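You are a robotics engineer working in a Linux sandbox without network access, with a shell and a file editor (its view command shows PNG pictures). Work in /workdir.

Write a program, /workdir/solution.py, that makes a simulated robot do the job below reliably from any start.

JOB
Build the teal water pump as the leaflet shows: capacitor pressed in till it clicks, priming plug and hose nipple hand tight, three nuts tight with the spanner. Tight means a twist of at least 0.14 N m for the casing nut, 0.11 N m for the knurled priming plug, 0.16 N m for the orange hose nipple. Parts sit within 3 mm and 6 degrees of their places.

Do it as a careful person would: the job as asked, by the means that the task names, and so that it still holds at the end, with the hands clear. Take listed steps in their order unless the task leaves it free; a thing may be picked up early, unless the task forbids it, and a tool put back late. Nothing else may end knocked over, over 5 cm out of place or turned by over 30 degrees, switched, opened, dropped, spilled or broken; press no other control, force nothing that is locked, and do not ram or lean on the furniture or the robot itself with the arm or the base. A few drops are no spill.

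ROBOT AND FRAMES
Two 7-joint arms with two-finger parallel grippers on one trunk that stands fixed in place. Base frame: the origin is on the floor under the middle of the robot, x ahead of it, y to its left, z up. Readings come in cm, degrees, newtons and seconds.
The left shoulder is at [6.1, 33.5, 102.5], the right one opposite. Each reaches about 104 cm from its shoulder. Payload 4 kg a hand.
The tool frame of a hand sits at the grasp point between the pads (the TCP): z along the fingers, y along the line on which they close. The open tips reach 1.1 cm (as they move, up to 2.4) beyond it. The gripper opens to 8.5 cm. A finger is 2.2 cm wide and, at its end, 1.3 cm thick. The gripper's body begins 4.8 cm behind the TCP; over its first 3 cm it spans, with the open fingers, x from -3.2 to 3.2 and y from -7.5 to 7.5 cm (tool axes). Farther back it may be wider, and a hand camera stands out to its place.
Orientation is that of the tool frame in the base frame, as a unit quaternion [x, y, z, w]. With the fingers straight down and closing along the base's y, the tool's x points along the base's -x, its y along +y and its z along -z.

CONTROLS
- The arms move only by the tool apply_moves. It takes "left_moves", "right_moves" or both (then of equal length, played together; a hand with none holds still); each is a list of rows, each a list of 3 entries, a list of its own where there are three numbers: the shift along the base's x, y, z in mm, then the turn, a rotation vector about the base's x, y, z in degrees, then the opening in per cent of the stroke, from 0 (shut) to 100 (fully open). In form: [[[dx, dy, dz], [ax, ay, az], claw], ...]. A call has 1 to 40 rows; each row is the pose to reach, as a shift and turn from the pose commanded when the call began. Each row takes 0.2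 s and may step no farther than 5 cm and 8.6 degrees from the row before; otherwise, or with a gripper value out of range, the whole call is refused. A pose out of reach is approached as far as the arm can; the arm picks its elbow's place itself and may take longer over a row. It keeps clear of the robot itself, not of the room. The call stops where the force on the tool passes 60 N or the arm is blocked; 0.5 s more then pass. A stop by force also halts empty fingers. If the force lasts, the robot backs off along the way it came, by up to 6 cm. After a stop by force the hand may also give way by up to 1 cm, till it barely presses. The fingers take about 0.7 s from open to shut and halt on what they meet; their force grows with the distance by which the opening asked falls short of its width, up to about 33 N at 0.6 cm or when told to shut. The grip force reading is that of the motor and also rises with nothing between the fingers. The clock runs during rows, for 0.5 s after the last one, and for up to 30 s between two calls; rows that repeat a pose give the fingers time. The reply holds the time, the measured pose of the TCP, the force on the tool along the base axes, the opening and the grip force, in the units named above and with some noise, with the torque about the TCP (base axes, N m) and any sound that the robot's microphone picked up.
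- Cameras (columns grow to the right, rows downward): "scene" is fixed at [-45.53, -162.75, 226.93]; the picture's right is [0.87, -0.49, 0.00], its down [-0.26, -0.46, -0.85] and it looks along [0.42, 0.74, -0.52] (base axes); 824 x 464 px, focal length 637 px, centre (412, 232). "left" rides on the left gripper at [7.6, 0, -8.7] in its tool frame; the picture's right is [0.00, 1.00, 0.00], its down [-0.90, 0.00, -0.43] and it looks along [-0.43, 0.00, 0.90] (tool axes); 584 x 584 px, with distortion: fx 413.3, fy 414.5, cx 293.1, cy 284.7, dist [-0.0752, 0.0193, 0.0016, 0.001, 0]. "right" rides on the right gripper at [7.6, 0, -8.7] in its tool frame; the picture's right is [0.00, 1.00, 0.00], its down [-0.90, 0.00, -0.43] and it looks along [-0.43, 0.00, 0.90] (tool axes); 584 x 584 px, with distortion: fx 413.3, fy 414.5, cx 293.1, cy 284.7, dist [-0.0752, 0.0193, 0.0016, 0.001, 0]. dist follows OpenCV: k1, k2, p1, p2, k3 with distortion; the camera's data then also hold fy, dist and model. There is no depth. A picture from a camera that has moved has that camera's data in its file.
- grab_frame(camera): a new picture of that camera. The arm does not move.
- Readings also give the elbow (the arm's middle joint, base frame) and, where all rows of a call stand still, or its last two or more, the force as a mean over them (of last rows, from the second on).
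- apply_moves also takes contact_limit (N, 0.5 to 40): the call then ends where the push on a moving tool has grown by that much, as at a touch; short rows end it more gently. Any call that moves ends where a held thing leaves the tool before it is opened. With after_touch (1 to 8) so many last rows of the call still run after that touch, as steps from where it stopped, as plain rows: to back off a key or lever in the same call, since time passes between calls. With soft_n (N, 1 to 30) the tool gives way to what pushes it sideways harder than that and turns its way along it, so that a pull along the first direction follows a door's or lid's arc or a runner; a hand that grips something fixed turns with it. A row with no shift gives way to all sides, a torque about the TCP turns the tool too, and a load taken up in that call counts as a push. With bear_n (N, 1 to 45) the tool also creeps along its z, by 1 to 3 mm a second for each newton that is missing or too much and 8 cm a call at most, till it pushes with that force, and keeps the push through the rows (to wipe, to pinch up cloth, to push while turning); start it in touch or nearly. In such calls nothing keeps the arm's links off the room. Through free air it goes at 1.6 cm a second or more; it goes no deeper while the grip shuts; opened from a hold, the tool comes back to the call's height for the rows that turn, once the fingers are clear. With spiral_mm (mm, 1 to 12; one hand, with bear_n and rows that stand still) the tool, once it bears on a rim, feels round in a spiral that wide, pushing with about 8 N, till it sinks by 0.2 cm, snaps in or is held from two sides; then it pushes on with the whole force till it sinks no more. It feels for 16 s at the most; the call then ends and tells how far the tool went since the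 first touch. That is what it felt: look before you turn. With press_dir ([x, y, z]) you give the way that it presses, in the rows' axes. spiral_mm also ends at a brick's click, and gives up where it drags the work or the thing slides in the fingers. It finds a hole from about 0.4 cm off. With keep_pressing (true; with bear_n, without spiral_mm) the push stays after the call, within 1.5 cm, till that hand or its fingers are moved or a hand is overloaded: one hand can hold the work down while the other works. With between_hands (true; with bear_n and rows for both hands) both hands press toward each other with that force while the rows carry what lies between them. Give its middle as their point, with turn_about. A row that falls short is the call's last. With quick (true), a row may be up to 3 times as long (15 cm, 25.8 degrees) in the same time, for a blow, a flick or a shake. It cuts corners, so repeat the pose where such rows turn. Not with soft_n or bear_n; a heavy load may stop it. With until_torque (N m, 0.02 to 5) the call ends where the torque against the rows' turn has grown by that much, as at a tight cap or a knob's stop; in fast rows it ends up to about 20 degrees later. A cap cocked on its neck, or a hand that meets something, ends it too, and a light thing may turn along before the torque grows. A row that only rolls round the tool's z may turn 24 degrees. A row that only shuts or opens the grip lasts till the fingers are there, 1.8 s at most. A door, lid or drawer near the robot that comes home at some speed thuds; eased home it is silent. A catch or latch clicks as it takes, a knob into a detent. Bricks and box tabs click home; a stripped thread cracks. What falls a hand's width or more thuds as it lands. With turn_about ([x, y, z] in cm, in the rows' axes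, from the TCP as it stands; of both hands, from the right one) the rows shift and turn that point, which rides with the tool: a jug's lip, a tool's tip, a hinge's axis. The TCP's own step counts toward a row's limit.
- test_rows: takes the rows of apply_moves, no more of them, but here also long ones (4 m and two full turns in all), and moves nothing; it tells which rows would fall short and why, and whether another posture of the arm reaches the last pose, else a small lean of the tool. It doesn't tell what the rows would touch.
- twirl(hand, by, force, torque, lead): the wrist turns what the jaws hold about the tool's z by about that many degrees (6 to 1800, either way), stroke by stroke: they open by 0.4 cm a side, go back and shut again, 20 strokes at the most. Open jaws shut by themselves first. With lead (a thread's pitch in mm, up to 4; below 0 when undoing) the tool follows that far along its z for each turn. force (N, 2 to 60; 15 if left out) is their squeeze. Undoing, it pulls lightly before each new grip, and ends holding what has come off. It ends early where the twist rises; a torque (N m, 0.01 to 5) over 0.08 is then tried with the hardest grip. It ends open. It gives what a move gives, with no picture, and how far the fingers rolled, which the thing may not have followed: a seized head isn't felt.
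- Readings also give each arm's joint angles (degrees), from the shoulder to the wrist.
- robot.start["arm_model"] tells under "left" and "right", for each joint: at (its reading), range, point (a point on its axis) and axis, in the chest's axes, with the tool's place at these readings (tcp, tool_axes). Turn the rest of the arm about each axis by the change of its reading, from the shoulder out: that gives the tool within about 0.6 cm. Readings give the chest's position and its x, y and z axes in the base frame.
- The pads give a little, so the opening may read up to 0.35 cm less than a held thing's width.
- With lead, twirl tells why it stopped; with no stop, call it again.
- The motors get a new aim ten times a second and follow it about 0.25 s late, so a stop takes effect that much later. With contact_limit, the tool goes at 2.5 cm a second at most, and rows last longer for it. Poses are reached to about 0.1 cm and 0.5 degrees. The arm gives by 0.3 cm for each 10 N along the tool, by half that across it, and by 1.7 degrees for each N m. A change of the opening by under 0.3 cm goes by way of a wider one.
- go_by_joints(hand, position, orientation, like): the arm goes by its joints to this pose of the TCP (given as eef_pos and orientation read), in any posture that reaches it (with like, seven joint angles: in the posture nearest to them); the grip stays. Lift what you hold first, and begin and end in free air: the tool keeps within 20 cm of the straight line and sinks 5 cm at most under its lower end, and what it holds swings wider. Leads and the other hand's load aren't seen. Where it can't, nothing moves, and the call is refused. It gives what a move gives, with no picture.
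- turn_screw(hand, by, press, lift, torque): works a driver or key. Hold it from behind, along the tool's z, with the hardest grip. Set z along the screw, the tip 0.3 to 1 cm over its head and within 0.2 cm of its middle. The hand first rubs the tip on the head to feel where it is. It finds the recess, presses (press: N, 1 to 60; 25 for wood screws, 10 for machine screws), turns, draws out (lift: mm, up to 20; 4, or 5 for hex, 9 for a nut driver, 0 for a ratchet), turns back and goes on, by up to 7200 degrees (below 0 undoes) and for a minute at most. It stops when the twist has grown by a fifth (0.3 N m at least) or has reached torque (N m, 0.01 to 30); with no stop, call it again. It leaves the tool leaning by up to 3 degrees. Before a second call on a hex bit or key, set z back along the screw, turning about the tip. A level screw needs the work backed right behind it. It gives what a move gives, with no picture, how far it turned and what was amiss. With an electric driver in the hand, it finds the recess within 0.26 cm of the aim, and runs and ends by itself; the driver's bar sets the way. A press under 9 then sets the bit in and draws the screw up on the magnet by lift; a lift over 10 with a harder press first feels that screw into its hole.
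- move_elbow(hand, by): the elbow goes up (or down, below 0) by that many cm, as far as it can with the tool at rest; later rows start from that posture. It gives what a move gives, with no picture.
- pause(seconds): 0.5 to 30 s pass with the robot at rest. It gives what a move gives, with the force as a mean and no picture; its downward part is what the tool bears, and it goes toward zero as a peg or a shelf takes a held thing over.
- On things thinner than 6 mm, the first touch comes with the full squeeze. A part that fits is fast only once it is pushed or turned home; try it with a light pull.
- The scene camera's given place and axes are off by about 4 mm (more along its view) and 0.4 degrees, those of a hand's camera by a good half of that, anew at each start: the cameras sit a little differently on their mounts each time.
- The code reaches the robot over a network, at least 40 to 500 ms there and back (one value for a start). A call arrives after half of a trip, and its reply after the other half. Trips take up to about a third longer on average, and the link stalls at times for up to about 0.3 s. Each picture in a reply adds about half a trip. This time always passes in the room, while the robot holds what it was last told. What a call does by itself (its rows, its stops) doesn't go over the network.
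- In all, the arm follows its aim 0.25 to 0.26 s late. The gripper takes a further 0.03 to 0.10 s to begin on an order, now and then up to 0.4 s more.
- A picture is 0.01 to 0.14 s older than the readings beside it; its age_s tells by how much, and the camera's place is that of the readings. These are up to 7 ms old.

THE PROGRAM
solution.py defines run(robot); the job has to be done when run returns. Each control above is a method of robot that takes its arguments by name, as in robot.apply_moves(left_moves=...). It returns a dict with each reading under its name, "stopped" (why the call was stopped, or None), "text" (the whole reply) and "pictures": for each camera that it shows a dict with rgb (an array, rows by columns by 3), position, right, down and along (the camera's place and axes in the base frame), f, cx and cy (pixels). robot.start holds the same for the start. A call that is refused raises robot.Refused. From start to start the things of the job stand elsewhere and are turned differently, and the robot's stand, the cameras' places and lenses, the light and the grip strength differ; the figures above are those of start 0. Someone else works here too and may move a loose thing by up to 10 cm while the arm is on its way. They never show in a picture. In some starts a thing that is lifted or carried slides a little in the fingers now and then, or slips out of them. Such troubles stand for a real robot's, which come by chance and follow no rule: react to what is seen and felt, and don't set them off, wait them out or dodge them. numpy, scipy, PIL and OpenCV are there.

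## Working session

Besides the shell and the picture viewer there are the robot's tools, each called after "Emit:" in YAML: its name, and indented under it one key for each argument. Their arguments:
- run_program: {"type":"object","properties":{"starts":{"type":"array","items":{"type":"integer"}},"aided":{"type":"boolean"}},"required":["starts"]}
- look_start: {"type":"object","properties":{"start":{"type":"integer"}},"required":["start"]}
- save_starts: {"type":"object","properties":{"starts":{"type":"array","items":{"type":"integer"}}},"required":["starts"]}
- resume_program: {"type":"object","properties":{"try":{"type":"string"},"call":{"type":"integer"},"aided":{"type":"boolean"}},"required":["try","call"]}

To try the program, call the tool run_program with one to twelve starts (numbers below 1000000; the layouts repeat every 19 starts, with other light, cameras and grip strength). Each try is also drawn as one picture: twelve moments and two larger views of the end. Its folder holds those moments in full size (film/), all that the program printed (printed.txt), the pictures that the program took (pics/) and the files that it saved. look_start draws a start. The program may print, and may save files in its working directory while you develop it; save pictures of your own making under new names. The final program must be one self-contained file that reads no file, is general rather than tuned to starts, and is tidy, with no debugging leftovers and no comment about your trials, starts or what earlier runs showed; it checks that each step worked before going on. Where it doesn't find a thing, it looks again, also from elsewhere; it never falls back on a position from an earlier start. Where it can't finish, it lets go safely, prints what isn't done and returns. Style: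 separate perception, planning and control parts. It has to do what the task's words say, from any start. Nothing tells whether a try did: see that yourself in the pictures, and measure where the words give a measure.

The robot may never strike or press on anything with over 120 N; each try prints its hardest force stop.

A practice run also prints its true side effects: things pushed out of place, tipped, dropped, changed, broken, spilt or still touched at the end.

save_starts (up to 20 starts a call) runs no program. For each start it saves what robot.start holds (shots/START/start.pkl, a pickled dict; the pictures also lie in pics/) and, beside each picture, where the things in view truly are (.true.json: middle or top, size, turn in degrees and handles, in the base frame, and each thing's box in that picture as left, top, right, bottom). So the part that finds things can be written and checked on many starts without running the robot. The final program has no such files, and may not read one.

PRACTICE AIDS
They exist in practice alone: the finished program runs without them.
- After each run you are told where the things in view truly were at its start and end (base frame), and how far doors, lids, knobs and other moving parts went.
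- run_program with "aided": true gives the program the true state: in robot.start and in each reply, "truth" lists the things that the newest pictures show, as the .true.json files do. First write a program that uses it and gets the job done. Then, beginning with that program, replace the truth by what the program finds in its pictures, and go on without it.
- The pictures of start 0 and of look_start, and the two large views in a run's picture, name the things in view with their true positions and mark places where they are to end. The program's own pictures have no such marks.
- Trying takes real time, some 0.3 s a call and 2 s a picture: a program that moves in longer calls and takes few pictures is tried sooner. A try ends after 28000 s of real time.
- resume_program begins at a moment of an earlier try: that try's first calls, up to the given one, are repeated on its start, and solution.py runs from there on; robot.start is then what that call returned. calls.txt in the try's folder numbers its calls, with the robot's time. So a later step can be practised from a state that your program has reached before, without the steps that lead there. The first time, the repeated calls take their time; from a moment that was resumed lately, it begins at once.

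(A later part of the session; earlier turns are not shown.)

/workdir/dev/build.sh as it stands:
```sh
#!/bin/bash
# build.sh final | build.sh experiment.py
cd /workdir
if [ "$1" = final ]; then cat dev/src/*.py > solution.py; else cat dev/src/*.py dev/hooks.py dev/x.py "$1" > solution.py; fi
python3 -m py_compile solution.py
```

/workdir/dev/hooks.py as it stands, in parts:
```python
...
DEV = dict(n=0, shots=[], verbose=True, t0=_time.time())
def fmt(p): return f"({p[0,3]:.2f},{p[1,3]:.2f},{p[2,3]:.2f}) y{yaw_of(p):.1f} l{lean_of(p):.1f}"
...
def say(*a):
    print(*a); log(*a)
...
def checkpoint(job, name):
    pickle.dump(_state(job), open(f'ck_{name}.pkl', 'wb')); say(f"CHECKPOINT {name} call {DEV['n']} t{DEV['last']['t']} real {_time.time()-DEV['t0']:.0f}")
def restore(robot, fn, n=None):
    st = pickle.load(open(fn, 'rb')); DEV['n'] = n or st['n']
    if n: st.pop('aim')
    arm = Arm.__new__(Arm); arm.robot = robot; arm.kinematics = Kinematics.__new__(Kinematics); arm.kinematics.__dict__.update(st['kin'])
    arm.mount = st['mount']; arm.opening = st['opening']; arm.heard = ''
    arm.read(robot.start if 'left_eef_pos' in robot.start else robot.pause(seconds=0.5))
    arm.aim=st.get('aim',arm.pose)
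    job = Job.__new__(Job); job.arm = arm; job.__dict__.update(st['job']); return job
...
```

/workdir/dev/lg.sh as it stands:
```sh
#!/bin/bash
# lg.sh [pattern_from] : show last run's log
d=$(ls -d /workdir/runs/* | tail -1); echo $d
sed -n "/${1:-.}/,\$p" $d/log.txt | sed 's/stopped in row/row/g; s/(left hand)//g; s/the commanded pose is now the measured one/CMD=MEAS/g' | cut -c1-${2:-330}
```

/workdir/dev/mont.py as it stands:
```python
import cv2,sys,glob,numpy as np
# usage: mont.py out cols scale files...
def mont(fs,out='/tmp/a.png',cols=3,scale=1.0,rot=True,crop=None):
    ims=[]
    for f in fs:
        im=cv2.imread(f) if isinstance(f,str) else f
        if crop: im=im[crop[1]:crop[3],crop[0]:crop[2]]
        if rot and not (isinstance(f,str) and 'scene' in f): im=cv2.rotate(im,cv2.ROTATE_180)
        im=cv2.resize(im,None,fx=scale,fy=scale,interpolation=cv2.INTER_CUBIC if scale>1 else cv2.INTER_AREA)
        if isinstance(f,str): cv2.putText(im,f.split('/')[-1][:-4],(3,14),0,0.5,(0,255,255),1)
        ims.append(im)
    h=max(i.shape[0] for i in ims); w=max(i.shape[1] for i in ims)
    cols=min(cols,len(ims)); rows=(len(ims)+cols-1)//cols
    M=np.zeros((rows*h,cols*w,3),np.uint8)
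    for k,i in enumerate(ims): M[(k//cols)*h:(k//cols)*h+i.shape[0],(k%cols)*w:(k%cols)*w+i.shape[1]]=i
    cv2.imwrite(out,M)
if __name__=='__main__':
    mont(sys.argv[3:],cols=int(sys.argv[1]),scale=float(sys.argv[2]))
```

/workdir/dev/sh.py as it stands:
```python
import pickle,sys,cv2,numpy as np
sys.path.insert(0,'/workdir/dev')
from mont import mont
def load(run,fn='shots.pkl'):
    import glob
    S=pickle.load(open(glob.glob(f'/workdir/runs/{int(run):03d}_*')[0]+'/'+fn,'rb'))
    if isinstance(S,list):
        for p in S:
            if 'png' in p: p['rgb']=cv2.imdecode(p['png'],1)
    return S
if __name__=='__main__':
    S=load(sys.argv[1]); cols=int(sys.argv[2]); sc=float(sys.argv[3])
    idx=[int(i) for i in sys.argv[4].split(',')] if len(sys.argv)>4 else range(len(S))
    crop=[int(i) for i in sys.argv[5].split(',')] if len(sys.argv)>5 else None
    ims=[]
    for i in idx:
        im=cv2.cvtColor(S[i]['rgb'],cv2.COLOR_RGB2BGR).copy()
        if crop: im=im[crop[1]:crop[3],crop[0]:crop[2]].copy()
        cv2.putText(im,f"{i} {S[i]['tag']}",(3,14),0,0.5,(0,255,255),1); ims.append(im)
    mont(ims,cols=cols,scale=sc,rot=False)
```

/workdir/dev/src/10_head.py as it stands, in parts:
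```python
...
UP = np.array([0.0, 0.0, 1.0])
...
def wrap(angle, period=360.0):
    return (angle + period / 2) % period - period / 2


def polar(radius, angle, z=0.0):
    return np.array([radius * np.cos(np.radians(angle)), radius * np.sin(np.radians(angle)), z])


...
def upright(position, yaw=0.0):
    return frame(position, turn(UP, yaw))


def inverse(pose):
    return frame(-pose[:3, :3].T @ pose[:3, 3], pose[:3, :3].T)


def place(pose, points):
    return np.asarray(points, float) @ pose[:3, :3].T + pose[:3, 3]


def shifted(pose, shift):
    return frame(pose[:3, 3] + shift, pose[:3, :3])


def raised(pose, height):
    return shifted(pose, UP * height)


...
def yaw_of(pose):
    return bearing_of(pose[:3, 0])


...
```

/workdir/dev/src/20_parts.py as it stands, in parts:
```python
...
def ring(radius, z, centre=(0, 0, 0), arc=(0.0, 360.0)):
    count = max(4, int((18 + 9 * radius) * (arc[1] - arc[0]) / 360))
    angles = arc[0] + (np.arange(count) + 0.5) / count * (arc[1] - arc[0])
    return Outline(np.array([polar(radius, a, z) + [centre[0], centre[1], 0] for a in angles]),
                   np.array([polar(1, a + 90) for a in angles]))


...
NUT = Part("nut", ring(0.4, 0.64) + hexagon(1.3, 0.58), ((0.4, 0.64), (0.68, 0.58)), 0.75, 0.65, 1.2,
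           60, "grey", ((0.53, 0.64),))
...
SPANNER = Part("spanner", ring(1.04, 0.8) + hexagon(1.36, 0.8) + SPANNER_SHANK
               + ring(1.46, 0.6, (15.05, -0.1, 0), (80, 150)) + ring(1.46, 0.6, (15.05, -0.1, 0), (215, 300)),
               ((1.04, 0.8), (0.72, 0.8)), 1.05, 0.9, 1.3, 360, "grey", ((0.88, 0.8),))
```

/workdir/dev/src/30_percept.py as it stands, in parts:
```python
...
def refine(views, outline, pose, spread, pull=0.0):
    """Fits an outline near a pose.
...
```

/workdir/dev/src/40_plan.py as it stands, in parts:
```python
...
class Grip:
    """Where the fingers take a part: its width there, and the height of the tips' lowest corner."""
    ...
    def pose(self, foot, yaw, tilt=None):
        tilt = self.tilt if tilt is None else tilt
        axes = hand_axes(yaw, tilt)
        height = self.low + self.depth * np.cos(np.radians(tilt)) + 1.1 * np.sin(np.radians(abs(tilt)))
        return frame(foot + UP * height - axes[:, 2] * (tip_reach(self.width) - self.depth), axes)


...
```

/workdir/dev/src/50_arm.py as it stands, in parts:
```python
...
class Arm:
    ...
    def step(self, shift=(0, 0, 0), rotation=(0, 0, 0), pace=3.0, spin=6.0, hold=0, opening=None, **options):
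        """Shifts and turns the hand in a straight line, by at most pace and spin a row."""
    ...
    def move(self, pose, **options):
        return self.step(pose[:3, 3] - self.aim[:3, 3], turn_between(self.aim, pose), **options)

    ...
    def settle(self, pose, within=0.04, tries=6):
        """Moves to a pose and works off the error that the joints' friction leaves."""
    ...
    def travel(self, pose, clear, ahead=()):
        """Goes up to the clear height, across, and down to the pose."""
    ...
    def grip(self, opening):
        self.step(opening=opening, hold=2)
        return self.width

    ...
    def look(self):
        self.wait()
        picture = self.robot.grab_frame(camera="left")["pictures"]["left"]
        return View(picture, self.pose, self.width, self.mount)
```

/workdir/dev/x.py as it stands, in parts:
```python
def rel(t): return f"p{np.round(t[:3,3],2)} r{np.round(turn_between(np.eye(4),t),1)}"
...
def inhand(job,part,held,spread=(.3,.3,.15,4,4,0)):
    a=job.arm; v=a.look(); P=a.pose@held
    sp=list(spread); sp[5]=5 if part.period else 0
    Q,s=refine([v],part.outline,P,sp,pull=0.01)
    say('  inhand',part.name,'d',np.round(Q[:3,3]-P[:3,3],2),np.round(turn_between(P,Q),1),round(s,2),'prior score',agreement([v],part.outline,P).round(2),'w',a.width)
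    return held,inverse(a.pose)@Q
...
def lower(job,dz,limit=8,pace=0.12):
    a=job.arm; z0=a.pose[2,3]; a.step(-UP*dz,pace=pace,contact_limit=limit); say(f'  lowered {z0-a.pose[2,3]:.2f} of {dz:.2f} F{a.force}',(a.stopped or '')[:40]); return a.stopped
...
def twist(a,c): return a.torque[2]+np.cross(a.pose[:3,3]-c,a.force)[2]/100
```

```bash
cd /workdir; dev/lg.sh . 260 | sed 's/; nut \[6[^;]*//g; s/nut \[6[^;]*; //g'
```

```text
/workdir/runs/018_start0
#364 apply [40] [0.0,0.0,-1.1] r0.0 c11 {'quick': True} t559.1 R51 -> [73.3,42.51,90.84] y102.2 l0.2 F[-0.7,0.3,1.9] T[-0.03,0.0,0.01] w1.28 g17.0 q3,4=22,32 e35 
#365 pause  {'seconds': 0.5} t560.1 R53 -> [73.3,42.51,90.84] y102.2 l0.2 F[-0.3,0.2,1.9] T[-0.04,-0.06,-0.02] w1.28 g16.8 q3,4=22,32 e35 
#366 picture 0
   T nut [73.5, 41.9, 88.6] y132.0 t0
#367 apply [36] [0.0,0.0,-0.8] r0.0 c11 {'quick': True} t572.2 R76 -> [73.35,42.46,90.71] y102.3 l0.1 F[-0.8,0.2,0.4] T[0.01,0.0,0.02] w1.28 g17.2 q3,4=21,34 e35 
#368 pause  {'seconds': 0.5} t573.2 R78 -> [73.35,42.46,90.71] y102.3 l0.1 F[0.4,0.2,0.7] T[0.0,0.02,0.01] w1.28 g16.7 q3,4=21,34 e35 
#369 picture 1
   T nut [73.5, 41.8, 88.5] y-108.0 t0
#370 apply [32] [0.0,0.0,-0.8] r0.0 c11 {'quick': True} t584.3 R98 -> [73.34,42.5,90.66] y102.3 l0.1 F[-0.2,0.6,0.9] T[0.03,0.04,0.0] w1.28 g19.2 q3,4=20,33 e36 
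#371 pause  {'seconds': 0.5} t585.4 R100 -> [73.34,42.5,90.66] y102.3 l0.1 F[0.1,-0.6,-0.1] T[0.01,0.01,0.01] w1.28 g18.8 q3,4=20,33 e36 
#372 picture 2
   T nut [73.5, 41.9, 88.4] y12.0 t0
#373 apply [40] [0.0,0.0,-0.8] r0.0 c11 {'quick': True} t598.0 R122 -> [73.35,42.43,90.73] y102.2 l0.2 F[2.3,-1.4,2.5] T[0.0,-0.05,0.0] w1.28 g17.5 q3,4=22,34 e35 
#374 pause  {'seconds': 0.5} t599.0 R124 -> [73.34,42.43,90.73] y102.2 l0.4 F[3.3,-1.6,1.9] T[0.0,-0.07,-0.01] w1.28 g17.3 q3,4=22,34 e35 
#375 picture 3
   T nut [73.5, 41.9, 88.3] y132.0 t0
#376 apply [40] [0.0,0.0,-0.8] r0.0 c11 {'quick': True} t611.6 R147 -> [73.34,42.46,90.57] y102.1 l0.2 F[0.1,-1.4,2.6] T[-0.05,0.02,0.02] w1.28 g17.2 q3,4=21,33 e36 
#377 pause  {'seconds': 0.5} t612.6 R149 -> [73.34,42.46,90.57] y102.1 l0.2 F[-0.4,0.0,2.9] T[-0.02,-0.02,0.05] w1.28 g17.8 q3,4=21,33 e36 
#378 picture 4
   T nut [73.5, 41.9, 88.2] y-108.0 t0
#379 apply [40] [0.0,0.0,-0.8] r0.0 c11 {'quick': True} t625.2 R171 -> [73.32,42.53,90.51] y102.1 l0.2 F[-0.1,0.5,2.3] T[-0.06,-0.01,-0.04] w1.28 g17.0 q3,4=21,34 e35 
#380 pause  {'seconds': 0.5} t626.4 R174 -> [73.32,42.53,90.51] y102.1 l0.2 F[0.1,0.5,1.6] T[-0.04,0.0,-0.02] w1.28 g17.4 q3,4=21,34 e35 
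#381 picture 5
   T nut [73.5, 41.9, 88.1] y12.0 t0
CHECKPOINT nut24 call 381 t626.4 real 176
#382 apply [8] [6.3,-2.5,-0.2] r60.0 c11 {'until_torque': 0.06,'turn_about': [0.0,0.0,0.0]} t628.7 R181 -> [73.96,42.29,90.47] y41.9 l0.3 F[-0.9,0.2,3.2] T[0.01,0.0,-0.01] w1.28 g17.2 q3,4=12,30 e37 
twist -0.005 None
#383 apply [6] [-6.3,2.5,0.0] r60.0 c11 {'quick': True} t631.2 R186 -> [73.34,42.5,90.32] y102.2 l0.2 F[-0.7,0.0,0.1] T[-0.01,0.0,0.02] w1.31 g17.2 q3,4=46,34 e32 
#384 apply [8] [6.3,-2.5,-0.2] r60.0 c11 {'until_torque': 0.06,'turn_about': [0.0,0.0,0.0]} t633.4 R194 -> [73.97,42.3,90.34] y42.1 l0.3 F[0.4,0.3,-0.9] T[0.07,-0.03,0.01] w1.27 g17.0 q3,4=40,31 e33 
twist 0.01 None
#385 apply [6] [-6.3,2.5,0.0] r60.0 c11 {'quick': True} t637.3 R201 -> [73.33,42.5,90.25] y102.3 l0.2 F[-0.6,-0.4,-1.0] T[0.02,0.0,0.02] w1.27 g16.9 q3,4=48,35 e31 
#386 apply [8] [6.3,-2.5,-0.2] r60.0 c11 {'until_torque': 0.06,'turn_about': [0.0,0.0,0.0]} t639.5 R208 -> [73.96,42.27,90.25] y42.2 l0.3 F[-1.8,-1.2,0.4] T[0.01,-0.01,-0.03] w1.27 g16.4 q3,4=40,30 e33 
twist -0.028 None
#387 apply [6] [-6.3,2.5,0.0] r60.0 c11 {'quick': True} t642.2 R213 -> [73.33,42.42,90.41] y102.0 l0.4 F[2.6,0.9,-0.5] T[-0.03,-0.08,-0.01] w1.27 g17.2 q3,4=51,35 e31 
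#388 apply [8] [6.3,-2.5,-0.2] r60.0 c11 {'until_torque': 0.06,'turn_about': [0.0,0.0,0.0]} t645.2 R222 -> [73.9,42.24,90.4] y42.1 l0.3 F[-2.0,-1.5,1.7] T[-0.08,0.01,0.0] w1.27 g17.3 q3,4=44,31 e32 
twist 0.001 None
#389 apply [6] [-6.3,2.5,0.0] r60.0 c11 {'quick': True} t648.0 R227 -> [73.31,42.57,90.36] y102.1 l0.1 F[0.5,0.2,-0.4] T[-0.04,0.01,-0.01] w1.27 g17.1 q3,4=52,34 e31 
#390 apply [8] [6.3,-2.5,-0.2] r60.0 c11 {'until_torque': 0.06,'turn_about': [0.0,0.0,0.0]} t650.2 R235 -> [73.98,42.35,90.32] y41.9 l0.1 F[1.1,0.9,2.0] T[0.03,-0.02,-0.01] w1.27 g17.5 q3,4=46,31 e32 
twist -0.011 None
#391 apply [6] [-6.3,2.5,0.0] r60.0 c11 {'quick': True} t653.0 R240 -> [73.33,42.45,90.4] y102.3 l0.2 F[4.1,-0.7,1.7] T[-0.01,-0.05,-0.01] w1.27 g16.7 q3,4=53,35 e31 
#392 apply [8] [6.3,-2.5,-0.2] r60.0 c11 {'until_torque': 0.06,'turn_about': [0.0,0.0,0.0]} t655.2 R248 -> [73.92,42.27,90.36] y41.9 l0.2 F[-0.9,-1.5,3.3] T[0.03,0.04,-0.02] w1.27 g17.1 q3,4=47,30 e32 
twist -0.023 None
#393 apply [6] [-6.3,2.5,0.0] r60.0 c11 {'quick': True} t657.8 R252 -> [73.34,42.47,90.36] y102.3 l0.1 F[-1.6,-1.5,-0.5] T[-0.02,0.04,0.0] w1.27 g17.3 q3,4=57,34 e30 
#394 apply [8] [6.3,-2.5,-0.2] r60.0 c11 {'until_torque': 0.06,'turn_about': [0.0,0.0,0.0]} t660.0 R259 -> [73.93,42.26,90.36] y42.1 l0.1 F[-0.1,-1.3,3.0] T[0.03,0.04,0.02] w1.27 g16.8 q3,4=50,31 e32 
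twist 0.014 None
#395 apply [6] [-6.3,2.5,0.0] r60.0 c11 {'quick': True} t663.4 R265 -> [73.3,42.53,90.2] y102.3 l0.3 F[0.0,0.4,0.3] T[0.0,-0.03,0.02] w1.27 g17.5 q3,4=59,35 e30 
#396 apply [8] [6.3,-2.5,0.0] r60.0 c11 {'until_torque': 0.06,'turn_about': [0.0,0.0,0.0]} t665.7 R272 -> [73.96,42.33,90.16] y42.2 l0.2 F[0.3,1.7,0.0] T[0.08,0.0,-0.01] w1.27 g17.7 q3,4=53,31 e31 
twist -0.003 None
#397 apply [6] [-6.3,2.5,0.0] r60.0 c11 {'quick': True} t668.1 R275 -> [73.32,42.5,90.46] y102.3 l0.3 F[-1.0,-0.6,1.9] T[-0.02,-0.02,0.01] w1.27 g17.7 q3,4=59,34 e30 
#398 apply [8] [6.3,-2.5,0.0] r60.0 c11 {'until_torque': 0.06,'turn_about': [0.0,0.0,0.0]} t670.3 R283 -> [73.96,42.28,90.45] y42.5 l0.4 F[1.8,1.0,3.3] T[0.04,-0.02,0.03] w1.27 g17.2 q3,4=52,31 e32 
twist 0.027 None
#399 apply [6] [-6.3,2.5,0.0] r60.0 c11 {'quick': True} t673.7 R288 -> [73.32,42.45,90.38] y102.1 l0.1 F[-0.7,0.6,1.2] T[-0.01,0.06,0.02] w1.27 g16.9 q3,4=62,35 e30 
#400 apply [8] [6.3,-2.5,0.0] r60.0 c11 {'until_torque': 0.06,'turn_about': [0.0,0.0,0.0]} t675.9 R294 -> [73.91,42.27,90.37] y41.9 l0.1 F[0.4,0.4,2.8] T[0.03,0.0,-0.02] w1.27 g16.8 q3,4=56,31 e31 
twist -0.02 None
#401 apply [6] [-6.3,2.5,0.0] r60.0 c11 {'quick': True} t678.5 R299 -> [73.33,42.41,90.25] y102.1 l0.1 F[0.4,-0.9,-0.5] T[0.01,-0.03,0.02] w1.27 g17.0 q3,4=64,35 e30 
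#402 apply [8] [6.3,-2.5,0.0] r60.0 c11 {'until_torque': 0.06,'turn_about': [0.0,0.0,0.0]} t680.7 R306 -> [73.89,42.25,90.21] y42.2 l0.5 F[-5.1,-1.8,1.4] T[-0.05,0.12,0.02] w1.27 g17.3 q3,4=58,30 e31 
twist 0.033 None
#403 apply [6] [-6.3,2.5,0.0] r60.0 c11 {'quick': True} t683.7 R311 -> [73.33,42.44,90.34] y102.3 l0.2 F[0.9,-3.2,3.3] T[-0.05,0.06,0.0] w1.27 g16.4 q3,4=65,35 e30 
#404 apply [8] [6.3,-2.5,0.0] r60.0 c11 {'until_torque': 0.06,'turn_about': [0.0,0.0,0.0]} t685.9 R318 -> [73.89,42.25,90.3] y41.8 l0.1 F[-1.7,-1.8,0.2] T[0.0,0.02,0.02] w1.27 g16.8 q3,4=58,31 e31 
twist 0.019 None
#405 apply [6] [-6.3,2.5,0.0] r60.0 c11 {'quick': True} t688.5 R322 -> [73.36,42.47,90.31] y101.9 l0.3 F[-2.2,-1.6,0.8] T[-0.05,0.03,0.01] w1.27 g17.0 q3,4=68,34 e30 
#406 apply [8] [6.3,-2.5,0.0] r60.0 c11 {'until_torque': 0.06,'turn_about': [0.0,0.0,0.0]} t690.0 R326 -> [73.56,42.51,90.29] y80.0 l0.4 F[2.3,-1.0,0.0] T[-0.01,0.02,0.06] w1.34 g17.0 q3,4=64,33 e30 row 4 : the torque grew by the amount asked; CMD=MEAS
twist 0.043 row 4 : the torque grew by the amount asked; CMD=MEAS
#407 pause  {'seconds': 0.5} t691.0 R330 -> [73.55,42.51,90.29] y80.0 l0.2 F[1.1,-0.9,0.1] T[0.03,0.01,0.02] w1.34 g17.3 q3,4=64,33 e30 
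#408 picture 6
   T nut [73.5, 41.9, 87.9] y-10.0 t0
#409 apply [3] [0.0,0.0,0.0] r0.0 c0  t692.4 R336 -> [73.56,42.5,90.29] y80.1 l0.1 F[-0.2,0.5,0.1] T[-0.05,-0.02,0.02] w1.3 g32.7 q3,4=64,33 e30 
#410 apply [2] [0.5,-0.1,0.0] r4.0 c0  t693.4 R340 -> [73.6,42.49,90.29] y76.2 l0.2 F[-1.1,0.6,-0.1] T[0.04,0.02,0.08] w1.32 g33.0 q3,4=64,32 e31 
#411 pause  {'seconds': 1.0} t695.0 R346 -> [73.6,42.49,90.29] y76.1 l0.3 F[-1.8,0.9,1.2] T[0.01,0.1,0.07] w1.32 g32.3 q3,4=64,32 e31 
twist 0.083 76.10243791413563
#412 apply [2] [0.5,-0.1,0.0] r4.0 c0  t695.9 R349 -> [73.63,42.49,90.3] y72.2 l0.3 F[0.2,-0.5,1.0] T[0.02,0.07,0.12] w1.32 g32.8 q3,4=63,33 e30 
#413 pause  {'seconds': 1.0} t697.5 R354 -> [73.63,42.49,90.31] y72.2 l0.3 F[1.2,-0.2,1.1] T[-0.01,-0.03,0.03] w1.32 g32.9 q3,4=63,33 e30 
twist 0.022 72.18090064320958
#414 apply [2] [0.4,-0.2,0.0] r4.0 c0  t698.5 R358 -> [73.67,42.47,90.31] y68.2 l0.4 F[2.6,0.4,-0.8] T[-0.03,-0.08,0.14] w1.32 g33.0 q3,4=62,33 e30 
#415 pause  {'seconds': 1.0} t700.0 R363 -> [73.67,42.47,90.31] y68.1 l0.4 F[2.6,0.8,1.1] T[0.01,-0.05,0.07] w1.32 g32.9 q3,4=62,34 e30 
twist 0.055 68.07875248460596
#416 apply [2] [0.4,-0.2,0.0] r4.0 c0  t701.0 R366 -> [73.73,42.43,90.3] y64.3 l0.2 F[1.3,0.0,-0.1] T[-0.02,-0.03,0.15] w1.32 g32.7 q3,4=62,32 e30 
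#417 pause  {'seconds': 1.0} t702.5 R372 -> [73.73,42.43,90.3] y64.0 l0.1 F[-0.8,-0.4,-0.3] T[0.0,-0.01,0.04] w1.32 g32.7 q3,4=62,32 e30 
twist 0.044 64.01071491457128
#418 apply [2] [0.4,-0.2,0.0] r4.0 c0  t703.5 R375 -> [73.76,42.41,90.3] y60.2 l0.1 F[1.5,0.3,0.4] T[-0.02,-0.04,0.11] w1.32 g33.0 q3,4=61,32 e30 
#419 pause  {'seconds': 1.0} t705.0 R379 -> [73.76,42.41,90.3] y60.2 l0.1 F[1.3,-0.3,1.1] T[-0.05,-0.02,0.1] w1.32 g32.5 q3,4=61,32 e31 
twist 0.092 60.158002001367294
#420 apply [2] [0.4,-0.3,0.0] r4.0 c0  t706.0 R382 -> [73.82,42.41,90.3] y56.1 l0.1 F[1.3,-0.4,0.2] T[-0.04,0.02,0.14] w1.32 g33.0 q3,4=61,32 e31 
#421 pause  {'seconds': 1.0} t707.5 R386 -> [73.81,42.41,90.3] y55.9 l0.1 F[1.0,0.3,0.0] T[0.04,-0.02,0.03] w1.32 g33.1 q3,4=61,32 e31 
twist 0.025 55.949412351907036
#422 apply [2] [0.4,-0.3,0.0] r4.0 c0  t708.5 R389 -> [73.86,42.38,90.3] y52.1 l0.2 F[-2.2,0.6,0.3] T[0.02,-0.03,0.11] w1.32 g32.7 q3,4=60,31 e31 
#423 pause  {'seconds': 1.0} t710.1 R394 -> [73.87,42.38,90.3] y52.0 l0.2 F[-3.5,0.8,0.2] T[-0.04,0.1,0.03] w1.32 g33.1 q3,4=60,31 e31 
twist 0.053 51.95160978942017
#424 apply [2] [0.4,-0.3,0.0] r4.0 c0  t711.0 R397 -> [73.89,42.34,90.26] y48.2 l0.3 F[-2.5,0.6,-1.2] T[0.03,0.04,0.07] w1.32 g32.9 q3,4=60,31 e31 
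#425 pause  {'seconds': 1.0} t712.6 R402 -> [73.9,42.34,90.26] y48.0 l0.3 F[-3.0,2.2,0.0] T[-0.01,0.1,0.03] w1.32 g33.1 q3,4=60,30 e31 
twist 0.055 48.00666129505414
#426 pause  {'seconds': 0.5} t713.6 R405 -> [73.9,42.34,90.26] y48.0 l0.3 F[-1.9,1.9,0.0] T[0.04,0.08,0.04] w1.32 g32.7 q3,4=60,30 e31 
#427 picture 7
   T nut [73.5, 41.9, 87.9] y-40.0 t0
real 407 calls 427
```

```bash
cd /workdir
cat > dev/e.py <<'E'
def body(robot):
    job=restore(robot,'/workdir/runs/018_start0/ck_nut24.pkl',408); a=job.arm; B=74.03
    DEV['truth']=['casing nut','spanner','housing']; DEV['pauses']=True
    H=job.where['housing']; h2=job.h2
    c=place(a.pose,h2[:3,3]); ny=yaw_of(a.pose)
    a.grip(1.9); a.step(UP*6)
    P=job.where['spanner']; G=Grip(1.15,-0.3); gp=lambda P:G.pose(place(P,[7.6,0,0]),yaw_of(P)+180)
    a.travel(raised(gp(P),3),97); a.grip(2.4); v=a.look(); P,s=refine([v],SPANNER.outline,P,(.3,.3,0,0,0,2)); say(fmt(P),s)
    a.move(raised(gp(P),1)); a.settle(gp(P),0.06,2); a.grip(0); held=inverse(a.pose)@P
    a.step(UP*3,pace=1); held,h2=inhand(job,SPANNER,held,(.2,.2,.1,1,1,2)); say(rel(h2))
    d=140+wrap(ny-140,60)
    T=lambda z,d: upright([c[0],c[1],H[2,3]+z],d)@inverse(h2)
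    a.travel(shifted(T(16.5,d),polar(2.5,d)),98,[T(13.6,d),T(13.6,d-45)]); v=a.look()
    N,s=refine([v],NUT.outline+ring(0.3,1.3),upright([c[0],c[1],H[2,3]+13.58],ny),(.2,.2,0,0,0,5)); say('nut',fmt(N),s,c); c=N[:3,3]
    a.move(T(15.5,d)); a.settle(T(14.6,d),0.03,4); a.look()
    lower(job,1.4,4,0.06); say(fmt(inverse(H)@a.pose@h2)); a.look()
    job.h2=h2; job.c=c
    checkpoint(job,'span_on')
    for tq in (0.08,0.12,0.16,0.2,0.25,0.3):
        left=yaw_of(a.pose@h2)-(d-45)
        if left<3: break
        a.step((0,0,0),(0,0,-left),spin=1.5,until_torque=tq,turn_about=[float(v) for v in (c-a.pose[:3,3])])
        say(tq,'yaw',yaw_of(a.pose@h2),'twist',twist(a,c)); a.look(); say('   rest',twist(a,c))
E
dev/build.sh dev/e.py
```

```text
(no output)
```

Emit:
resume_program:
  try: "018_start0"
  call: 408
  aided: true

```text
start 0: the program ran to its end; ended at 749 s after 36 calls; force stops 0; side effects: pm spanner is still touched; picture: runs/019_start0/film.png
truly, at the start (base frame, cm): teal pump housing middle [74.6, 29.9, 81.4], turned -90.0 degrees; pump rotor middle [80.2, 56.5, 82.3], turned -95.0 degrees; pump bearing middle [57.4, 43.0, 75.5], turned -96.0 degrees; end shield middle [74.0, 43.7, 75.3], turned -87.0 degrees; red gasket middle [58.3, 52.1, 76.1], turned -96.0 degrees; shaft seal middle [56.8, 37.0, 75.7], turned -96.0 degrees; brass impeller middle [56.1, 30.0, 75.7], turned -96.0 degrees; teal pump casing middle [80.5, 14.8, 77.1], turned -101.0 degrees; pump capacitor middle [68.5, 6.2, 78.7], turned -90.0 degrees; casing nut middle [60.9, 19.8, 75.5], turned -82.0 degrees; casing nut middle [61.5, 15.3, 75.5], turned -82.0 degrees; casing nut middle [62.1, 10.8, 75.5], turned -82.0 degrees; knurled priming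 plug middle [68.5, 19.9, 76.1], turned -90.0 degrees; orange hose nipple middle [68.5, 13.5, 77.2], turned -90.0 degrees; pump parts board middle [57.3, 42.2, 75.0], turned -96.0 degrees; spanner middle [55.3, 9.4, 75.8], turned -92.0 degrees
truly, at the end (base frame, cm): teal pump housing middle [70.8, 37.6, 81.4], turned -138.0 degrees; end shield middle [72.4, 35.8, 86.1], turned -138.0 degrees; teal pump casing middle [71.9, 35.3, 89.7], turned -137.0 degrees; pump capacitor middle [66.6, 42.2, 81.3], turned -137.0 degrees; casing nut middle [73.4, 41.9, 87.9], turned -13.0 degrees; spanner middle [73.1, 49.6, 87.7], turned 91.0 degrees; rotor rest middle [80.0, 56.4, 75.3], turned -95.0 degrees; pump parts board middle [57.3, 42.2, 75.0], turned -96.0 degrees; leaflet middle [98.8, 32.6, 87.2], turned -89.0 degrees; fittings holder middle [68.5, 12.7, 74.9], turned -90.0 degrees; black test lead middle [62.4, -29.2, 74.2]; red test lead middle [62.4, -21.2, 74.2]
(55.66,17.00,75.45) y-92.4 l0.0 0.5251518136650349
  inhand spanner d [ 0.1  -0.01  0.03] [-0.4  0.1 -0.1] 0.45 prior score [0.21] w 1.36
p[7.59 0.06 2.05] r[ -0.2 179.9   0.3]
nut (73.24,42.02,87.64) y75.0 l0.0 0.3751767794840772 [73.41970267 41.84974153 87.74616036]
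  lowered 1.33 of 1.40 F[ 1.7 -0.9  0.6] 
(-3.10,4.72,13.25) y-176.6 l0.3
CHECKPOINT span_on call 438 t735.1 real 299
0.08 yaw 128.69877628712413 twist 0.07417128223191344
   rest 0.03160088635962744
0.12 yaw 90.36874838304543 twist -0.06838813396755788
   rest 0.0044342661325763675
real 337 calls 444
```

```bash
cd /workdir; dev/lg.sh . 260 | sed 's/; nut \[6[^;]*//g; s/nut \[6[^;]*; //g'
```

```text
/workdir/runs/019_start0
#409 apply [3] [0.0,0.0,0.0] r0.0 c22  t689.6 R256 -> [73.62,42.54,90.26] y75.8 l0.3 F[-0.9,-0.4,-0.1] T[-0.02,0.02,0.0] w1.95 g0.1 q3,4=65,32 e30 
#410 apply [2] [0.0,0.0,60.0] r0.0 c22  t690.7 R256 -> [73.74,42.42,96.29] y75.8 l0.3 F[0.6,-1.2,-0.5] T[0.01,0.0,-0.02] w1.95 g0.1 q3,4=63,17 e34 
#411 apply [1] [-6.7,-2.2,7.4] r0.0 c22  t691.4 R257 -> [72.97,42.19,97.12] y75.8 l0.3 F[-0.2,1.1,-1.1] T[-0.03,0.02,0.03] w1.95 g0.1 q3,4=64,22 e33 
#412 go_by   t694.7 R258 -> [55.19,9.31,97.07] y86.9 l0.1 F[0.3,-1.5,0.7] T[0.01,0.02,0.02] w1.95 g0.1 q3,4=11,71 e20 
#413 apply [6] [0.0,0.0,-164.0] r0.0 c22  t696.5 R260 -> [55.26,9.36,80.62] y87.0 l0.2 F[-0.5,-0.1,-0.4] T[0.01,0.01,0.03] w1.95 g0.0 q3,4=10,84 e17 
#414 apply [3] [0.0,0.0,0.0] r0.0 c28  t697.9 R260 -> [55.26,9.38,80.62] y87.0 l0.2 F[0.4,0.3,-0.3] T[0.01,0.02,0.01] w2.45 g0.1 q3,4=10,84 e17 
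#415 pause  {'seconds': 0.5} t698.9 R261 -> [55.26,9.38,80.62] y87.0 l0.2 F[-0.5,-0.5,-0.2] T[0.0,0.0,0.0] w2.45 g0.0 q3,4=10,84 e17 
#416 picture 0
   T housing [70.8, 37.6, 81.4] y-138.0 t0; spanner [55.3, 9.4, 75.8] y-92.0 t2; rest [55.3, 9.4, 74.8] y-92.0 t0
(55.66,17.00,75.45) y-92.4 l0.0 0.5251518136650349
#417 apply [1] [1.2,0.6,-20.0] r0.8 c28  t700.1 R263 -> [55.36,9.3,78.67] y87.6 l0.3 F[0.3,0.3,0.1] T[-0.01,0.08,-0.01] w2.45 g0.1 q3,4=10,84 e17 
#418 apply [4] [0.0,0.0,-10.0] r0.0 c28  t701.4 R264 -> [55.33,9.33,77.65] y87.6 l0.3 F[0.3,0.3,0.2] T[-0.03,0.02,-0.01] w2.45 g0.0 q3,4=10,85 e17 
#419 apply [4] [0.1,0.5,-0.3] r0.0 c28  t702.8 R265 -> [55.38,9.42,77.56] y87.6 l0.3 F[0.6,0.2,0.2] T[0.02,-0.01,0.01] w2.45 g0.1 q3,4=10,85 e17 
#420 apply [3] [0.0,0.0,0.0] r0.0 c0  t704.2 R265 -> [55.38,9.42,77.56] y87.6 l0.3 F[0.4,0.3,-0.3] T[0.0,-0.03,-0.01] w1.36 g33.1 q3,4=10,85 e17 
#421 apply [3] [0.0,0.0,30.0] r0.0 c0  t705.3 R266 -> [55.35,9.5,80.61] y87.4 l0.3 F[0.1,0.3,-0.2] T[-0.01,0.0,0.0] w1.36 g32.9 q3,4=10,84 e18 
#422 pause  {'seconds': 0.5} t706.4 R267 -> [55.34,9.47,80.54] y87.6 l0.1 F[0.4,0.4,-0.2] T[-0.03,-0.03,-0.01] w1.36 g32.8 q3,4=10,84 e18 
#423 picture 1
   T housing [70.8, 37.6, 81.4] y-138.0 t0; spanner [55.4, 9.4, 78.8] y-92.0 t2; rest [55.4, 9.4, 74.8] y-92.0 t0
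  inhand spanner d [ 0.1  -0.01  0.03] [-0.4  0.1 -0.1] 0.45 prior score [0.21] w 1.36
p[7.59 0.06 2.05] r[ -0.2 179.9   0.3]
#424 apply [6] [-0.1,0.1,174.3] r0.1 c0  t708.5 R270 -> [55.32,9.44,97.95] y87.6 l0.1 F[0.3,-0.4,-0.7] T[0.0,0.02,0.0] w1.36 g32.5 q3,4=12,70 e21 
#425 go_by   t719.0 R275 -> [66.23,48.94,97.99] y-43.9 l0.3 F[0.4,0.4,-1.0] T[-0.01,0.02,0.0] w1.36 g32.9 q3,4=65,48 e31 
#426 apply [2] [0.0,0.0,-54.2] r0.0 c0  t720.0 R276 -> [66.2,48.91,92.67] y-44.0 l0.2 F[-0.1,-0.2,0.4] T[-0.03,-0.01,-0.03] w1.36 g32.8 q3,4=65,55 e29 
#427 pause  {'seconds': 0.5} t721.0 R276 -> [66.17,48.96,92.58] y-43.9 l0.3 F[0.1,0.3,-0.8] T[-0.01,0.02,0.03] w1.36 g33.0 q3,4=65,55 e29 
#428 picture 2
   T housing [70.8, 37.6, 81.4] y-138.0 t0; nut [73.5, 41.9, 87.9] y-14.0 t0; spanner [66.1, 48.9, 90.8] y137.0 t2
nut (73.24,42.02,87.64) y75.0 l0.0 0.3751767794840772 [73.41970267 41.84974153 87.74616036]
#429 apply [1] [16.2,-15.7,-10.0] r0.0 c0  t722.0 R279 -> [67.86,47.38,91.67] y-43.9 l0.2 F[-0.1,-0.1,-0.1] T[-0.06,-0.01,0.01] w1.36 g33.3 q3,4=64,52 e29 
#430 apply [4] [0.0,0.0,-9.0] r0.0 c0  t723.4 R280 -> [67.85,47.38,90.75] y-43.9 l0.3 F[0.1,0.1,-1.0] T[0.02,0.0,0.01] w1.36 g32.7 q3,4=63,53 e29 
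#431 apply [4] [-0.1,-0.1,-0.4] r0.0 c0  t724.8 R280 -> [67.87,47.38,90.69] y-43.9 l0.2 F[0.0,0.2,-1.3] T[0.0,-0.01,-0.02] w1.36 g33.0 q3,4=63,53 e29 
#432 apply [4] [-0.2,-0.1,-0.1] r0.0 c0  t726.1 R281 -> [67.87,47.38,90.7] y-43.9 l0.3 F[0.7,-0.3,0.0] T[0.0,0.01,-0.03] w1.36 g33.0 q3,4=63,53 e29 
#433 apply [4] [-0.2,-0.1,-0.1] r0.0 c0  t727.5 R282 -> [67.83,47.36,90.64] y-43.9 l0.3 F[0.5,-0.1,-1.4] T[0.01,-0.01,-0.02] w1.36 g32.5 q3,4=63,53 e29 
#434 pause  {'seconds': 0.5} t728.6 R283 -> [67.82,47.35,90.62] y-43.9 l0.3 F[0.6,0.0,-1.1] T[-0.01,0.0,0.02] w1.36 g32.9 q3,4=63,53 e29 
#435 picture 3
   T housing [70.8, 37.6, 81.4] y-138.0 t0; nut [73.5, 41.9, 87.9] y-14.0 t0; spanner [67.8, 47.3, 88.9] y137.0 t2
#436 apply [24] [-0.0,-0.0,-14.0] r0.0 c0 {'contact_limit': 4} t734.0 R295 -> [67.77,47.3,89.29] y-43.9 l0.5 F[1.7,-0.9,0.6] T[-0.14,-0.1,0.02] w1.36 g32.9 q3,4=62,55 e28 
  lowered 1.33 of 1.40 F[ 1.7 -0.9  0.6] 
(-3.10,4.72,13.25) y-176.6 l0.3
#437 pause  {'seconds': 0.5} t735.1 R298 -> [67.77,47.31,89.29] y-43.9 l0.5 F[1.7,-1.1,1.9] T[-0.15,-0.13,0.01] w1.36 g32.7 q3,4=62,55 e28 
#438 picture 4
   T housing [70.8, 37.6, 81.4] y-138.0 t0; nut [73.5, 41.9, 87.9] y-13.0 t0; spanner [67.7, 47.2, 87.6] y137.0 t7
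CHECKPOINT span_on call 438 t735.1 real 299
#439 apply [31] [0.0,0.0,0.0] r45.2 c0 {'until_torque': 0.08,'turn_about': [5.473473175349952,-5.288974232312015,-1.6547938371762285]} t737.7 R306 -> [68.52,47.95,89.36] y-51.2 l0.3 F[0.3,-1.1,0.1] T[-0.05,-0.04,0.04] w1.36 g33.1 q3,4=62,51 e30 row 6 : the tor
0.08 yaw 128.69877628712413 twist 0.07417128223191344
#440 pause  {'seconds': 0.5} t738.8 R309 -> [68.52,47.96,89.34] y-51.2 l0.3 F[0.6,-1.0,-0.2] T[-0.04,-0.02,0.02] w1.36 g32.6 q3,4=62,51 e30 
#441 picture 5
   T housing [70.8, 37.6, 81.4] y-138.0 t0; nut [73.5, 41.9, 87.9] y-13.0 t0; spanner [68.4, 47.9, 87.7] y130.0 t7
   rest 0.03160088635962744
#442 apply [26] [0.0,0.0,0.0] r37.9 c0 {'until_torque': 0.12,'turn_about': [4.723473175349952,-5.938974232312013,-1.7047938371762257]} t747.6 R333 -> [73.19,49.59,89.38] y-89.5 l0.5 F[0.9,0.5,-1.1] T[-0.02,-0.01,0.0] w1.36 g32.8 q3,4=53,27 e36 
0.12 yaw 90.36874838304543 twist -0.06838813396755788
#443 pause  {'seconds': 0.5} t748.7 R336 -> [73.19,49.59,89.37] y-89.5 l0.5 F[0.2,0.8,-0.1] T[-0.06,-0.03,0.02] w1.36 g32.3 q3,4=53,27 e36 
#444 picture 6
   T housing [70.8, 37.6, 81.4] y-138.0 t0; nut [73.4, 41.9, 87.9] y-13.0 t0; spanner [73.1, 49.6, 87.7] y91.0 t7
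   rest 0.0044342661325763675
real 337 calls 444
```

```bash
cd /workdir; python3 dev/sh.py 19 3 2 0,1,2,3,4,6 142,0,442,420
```

```text
(no output)
```

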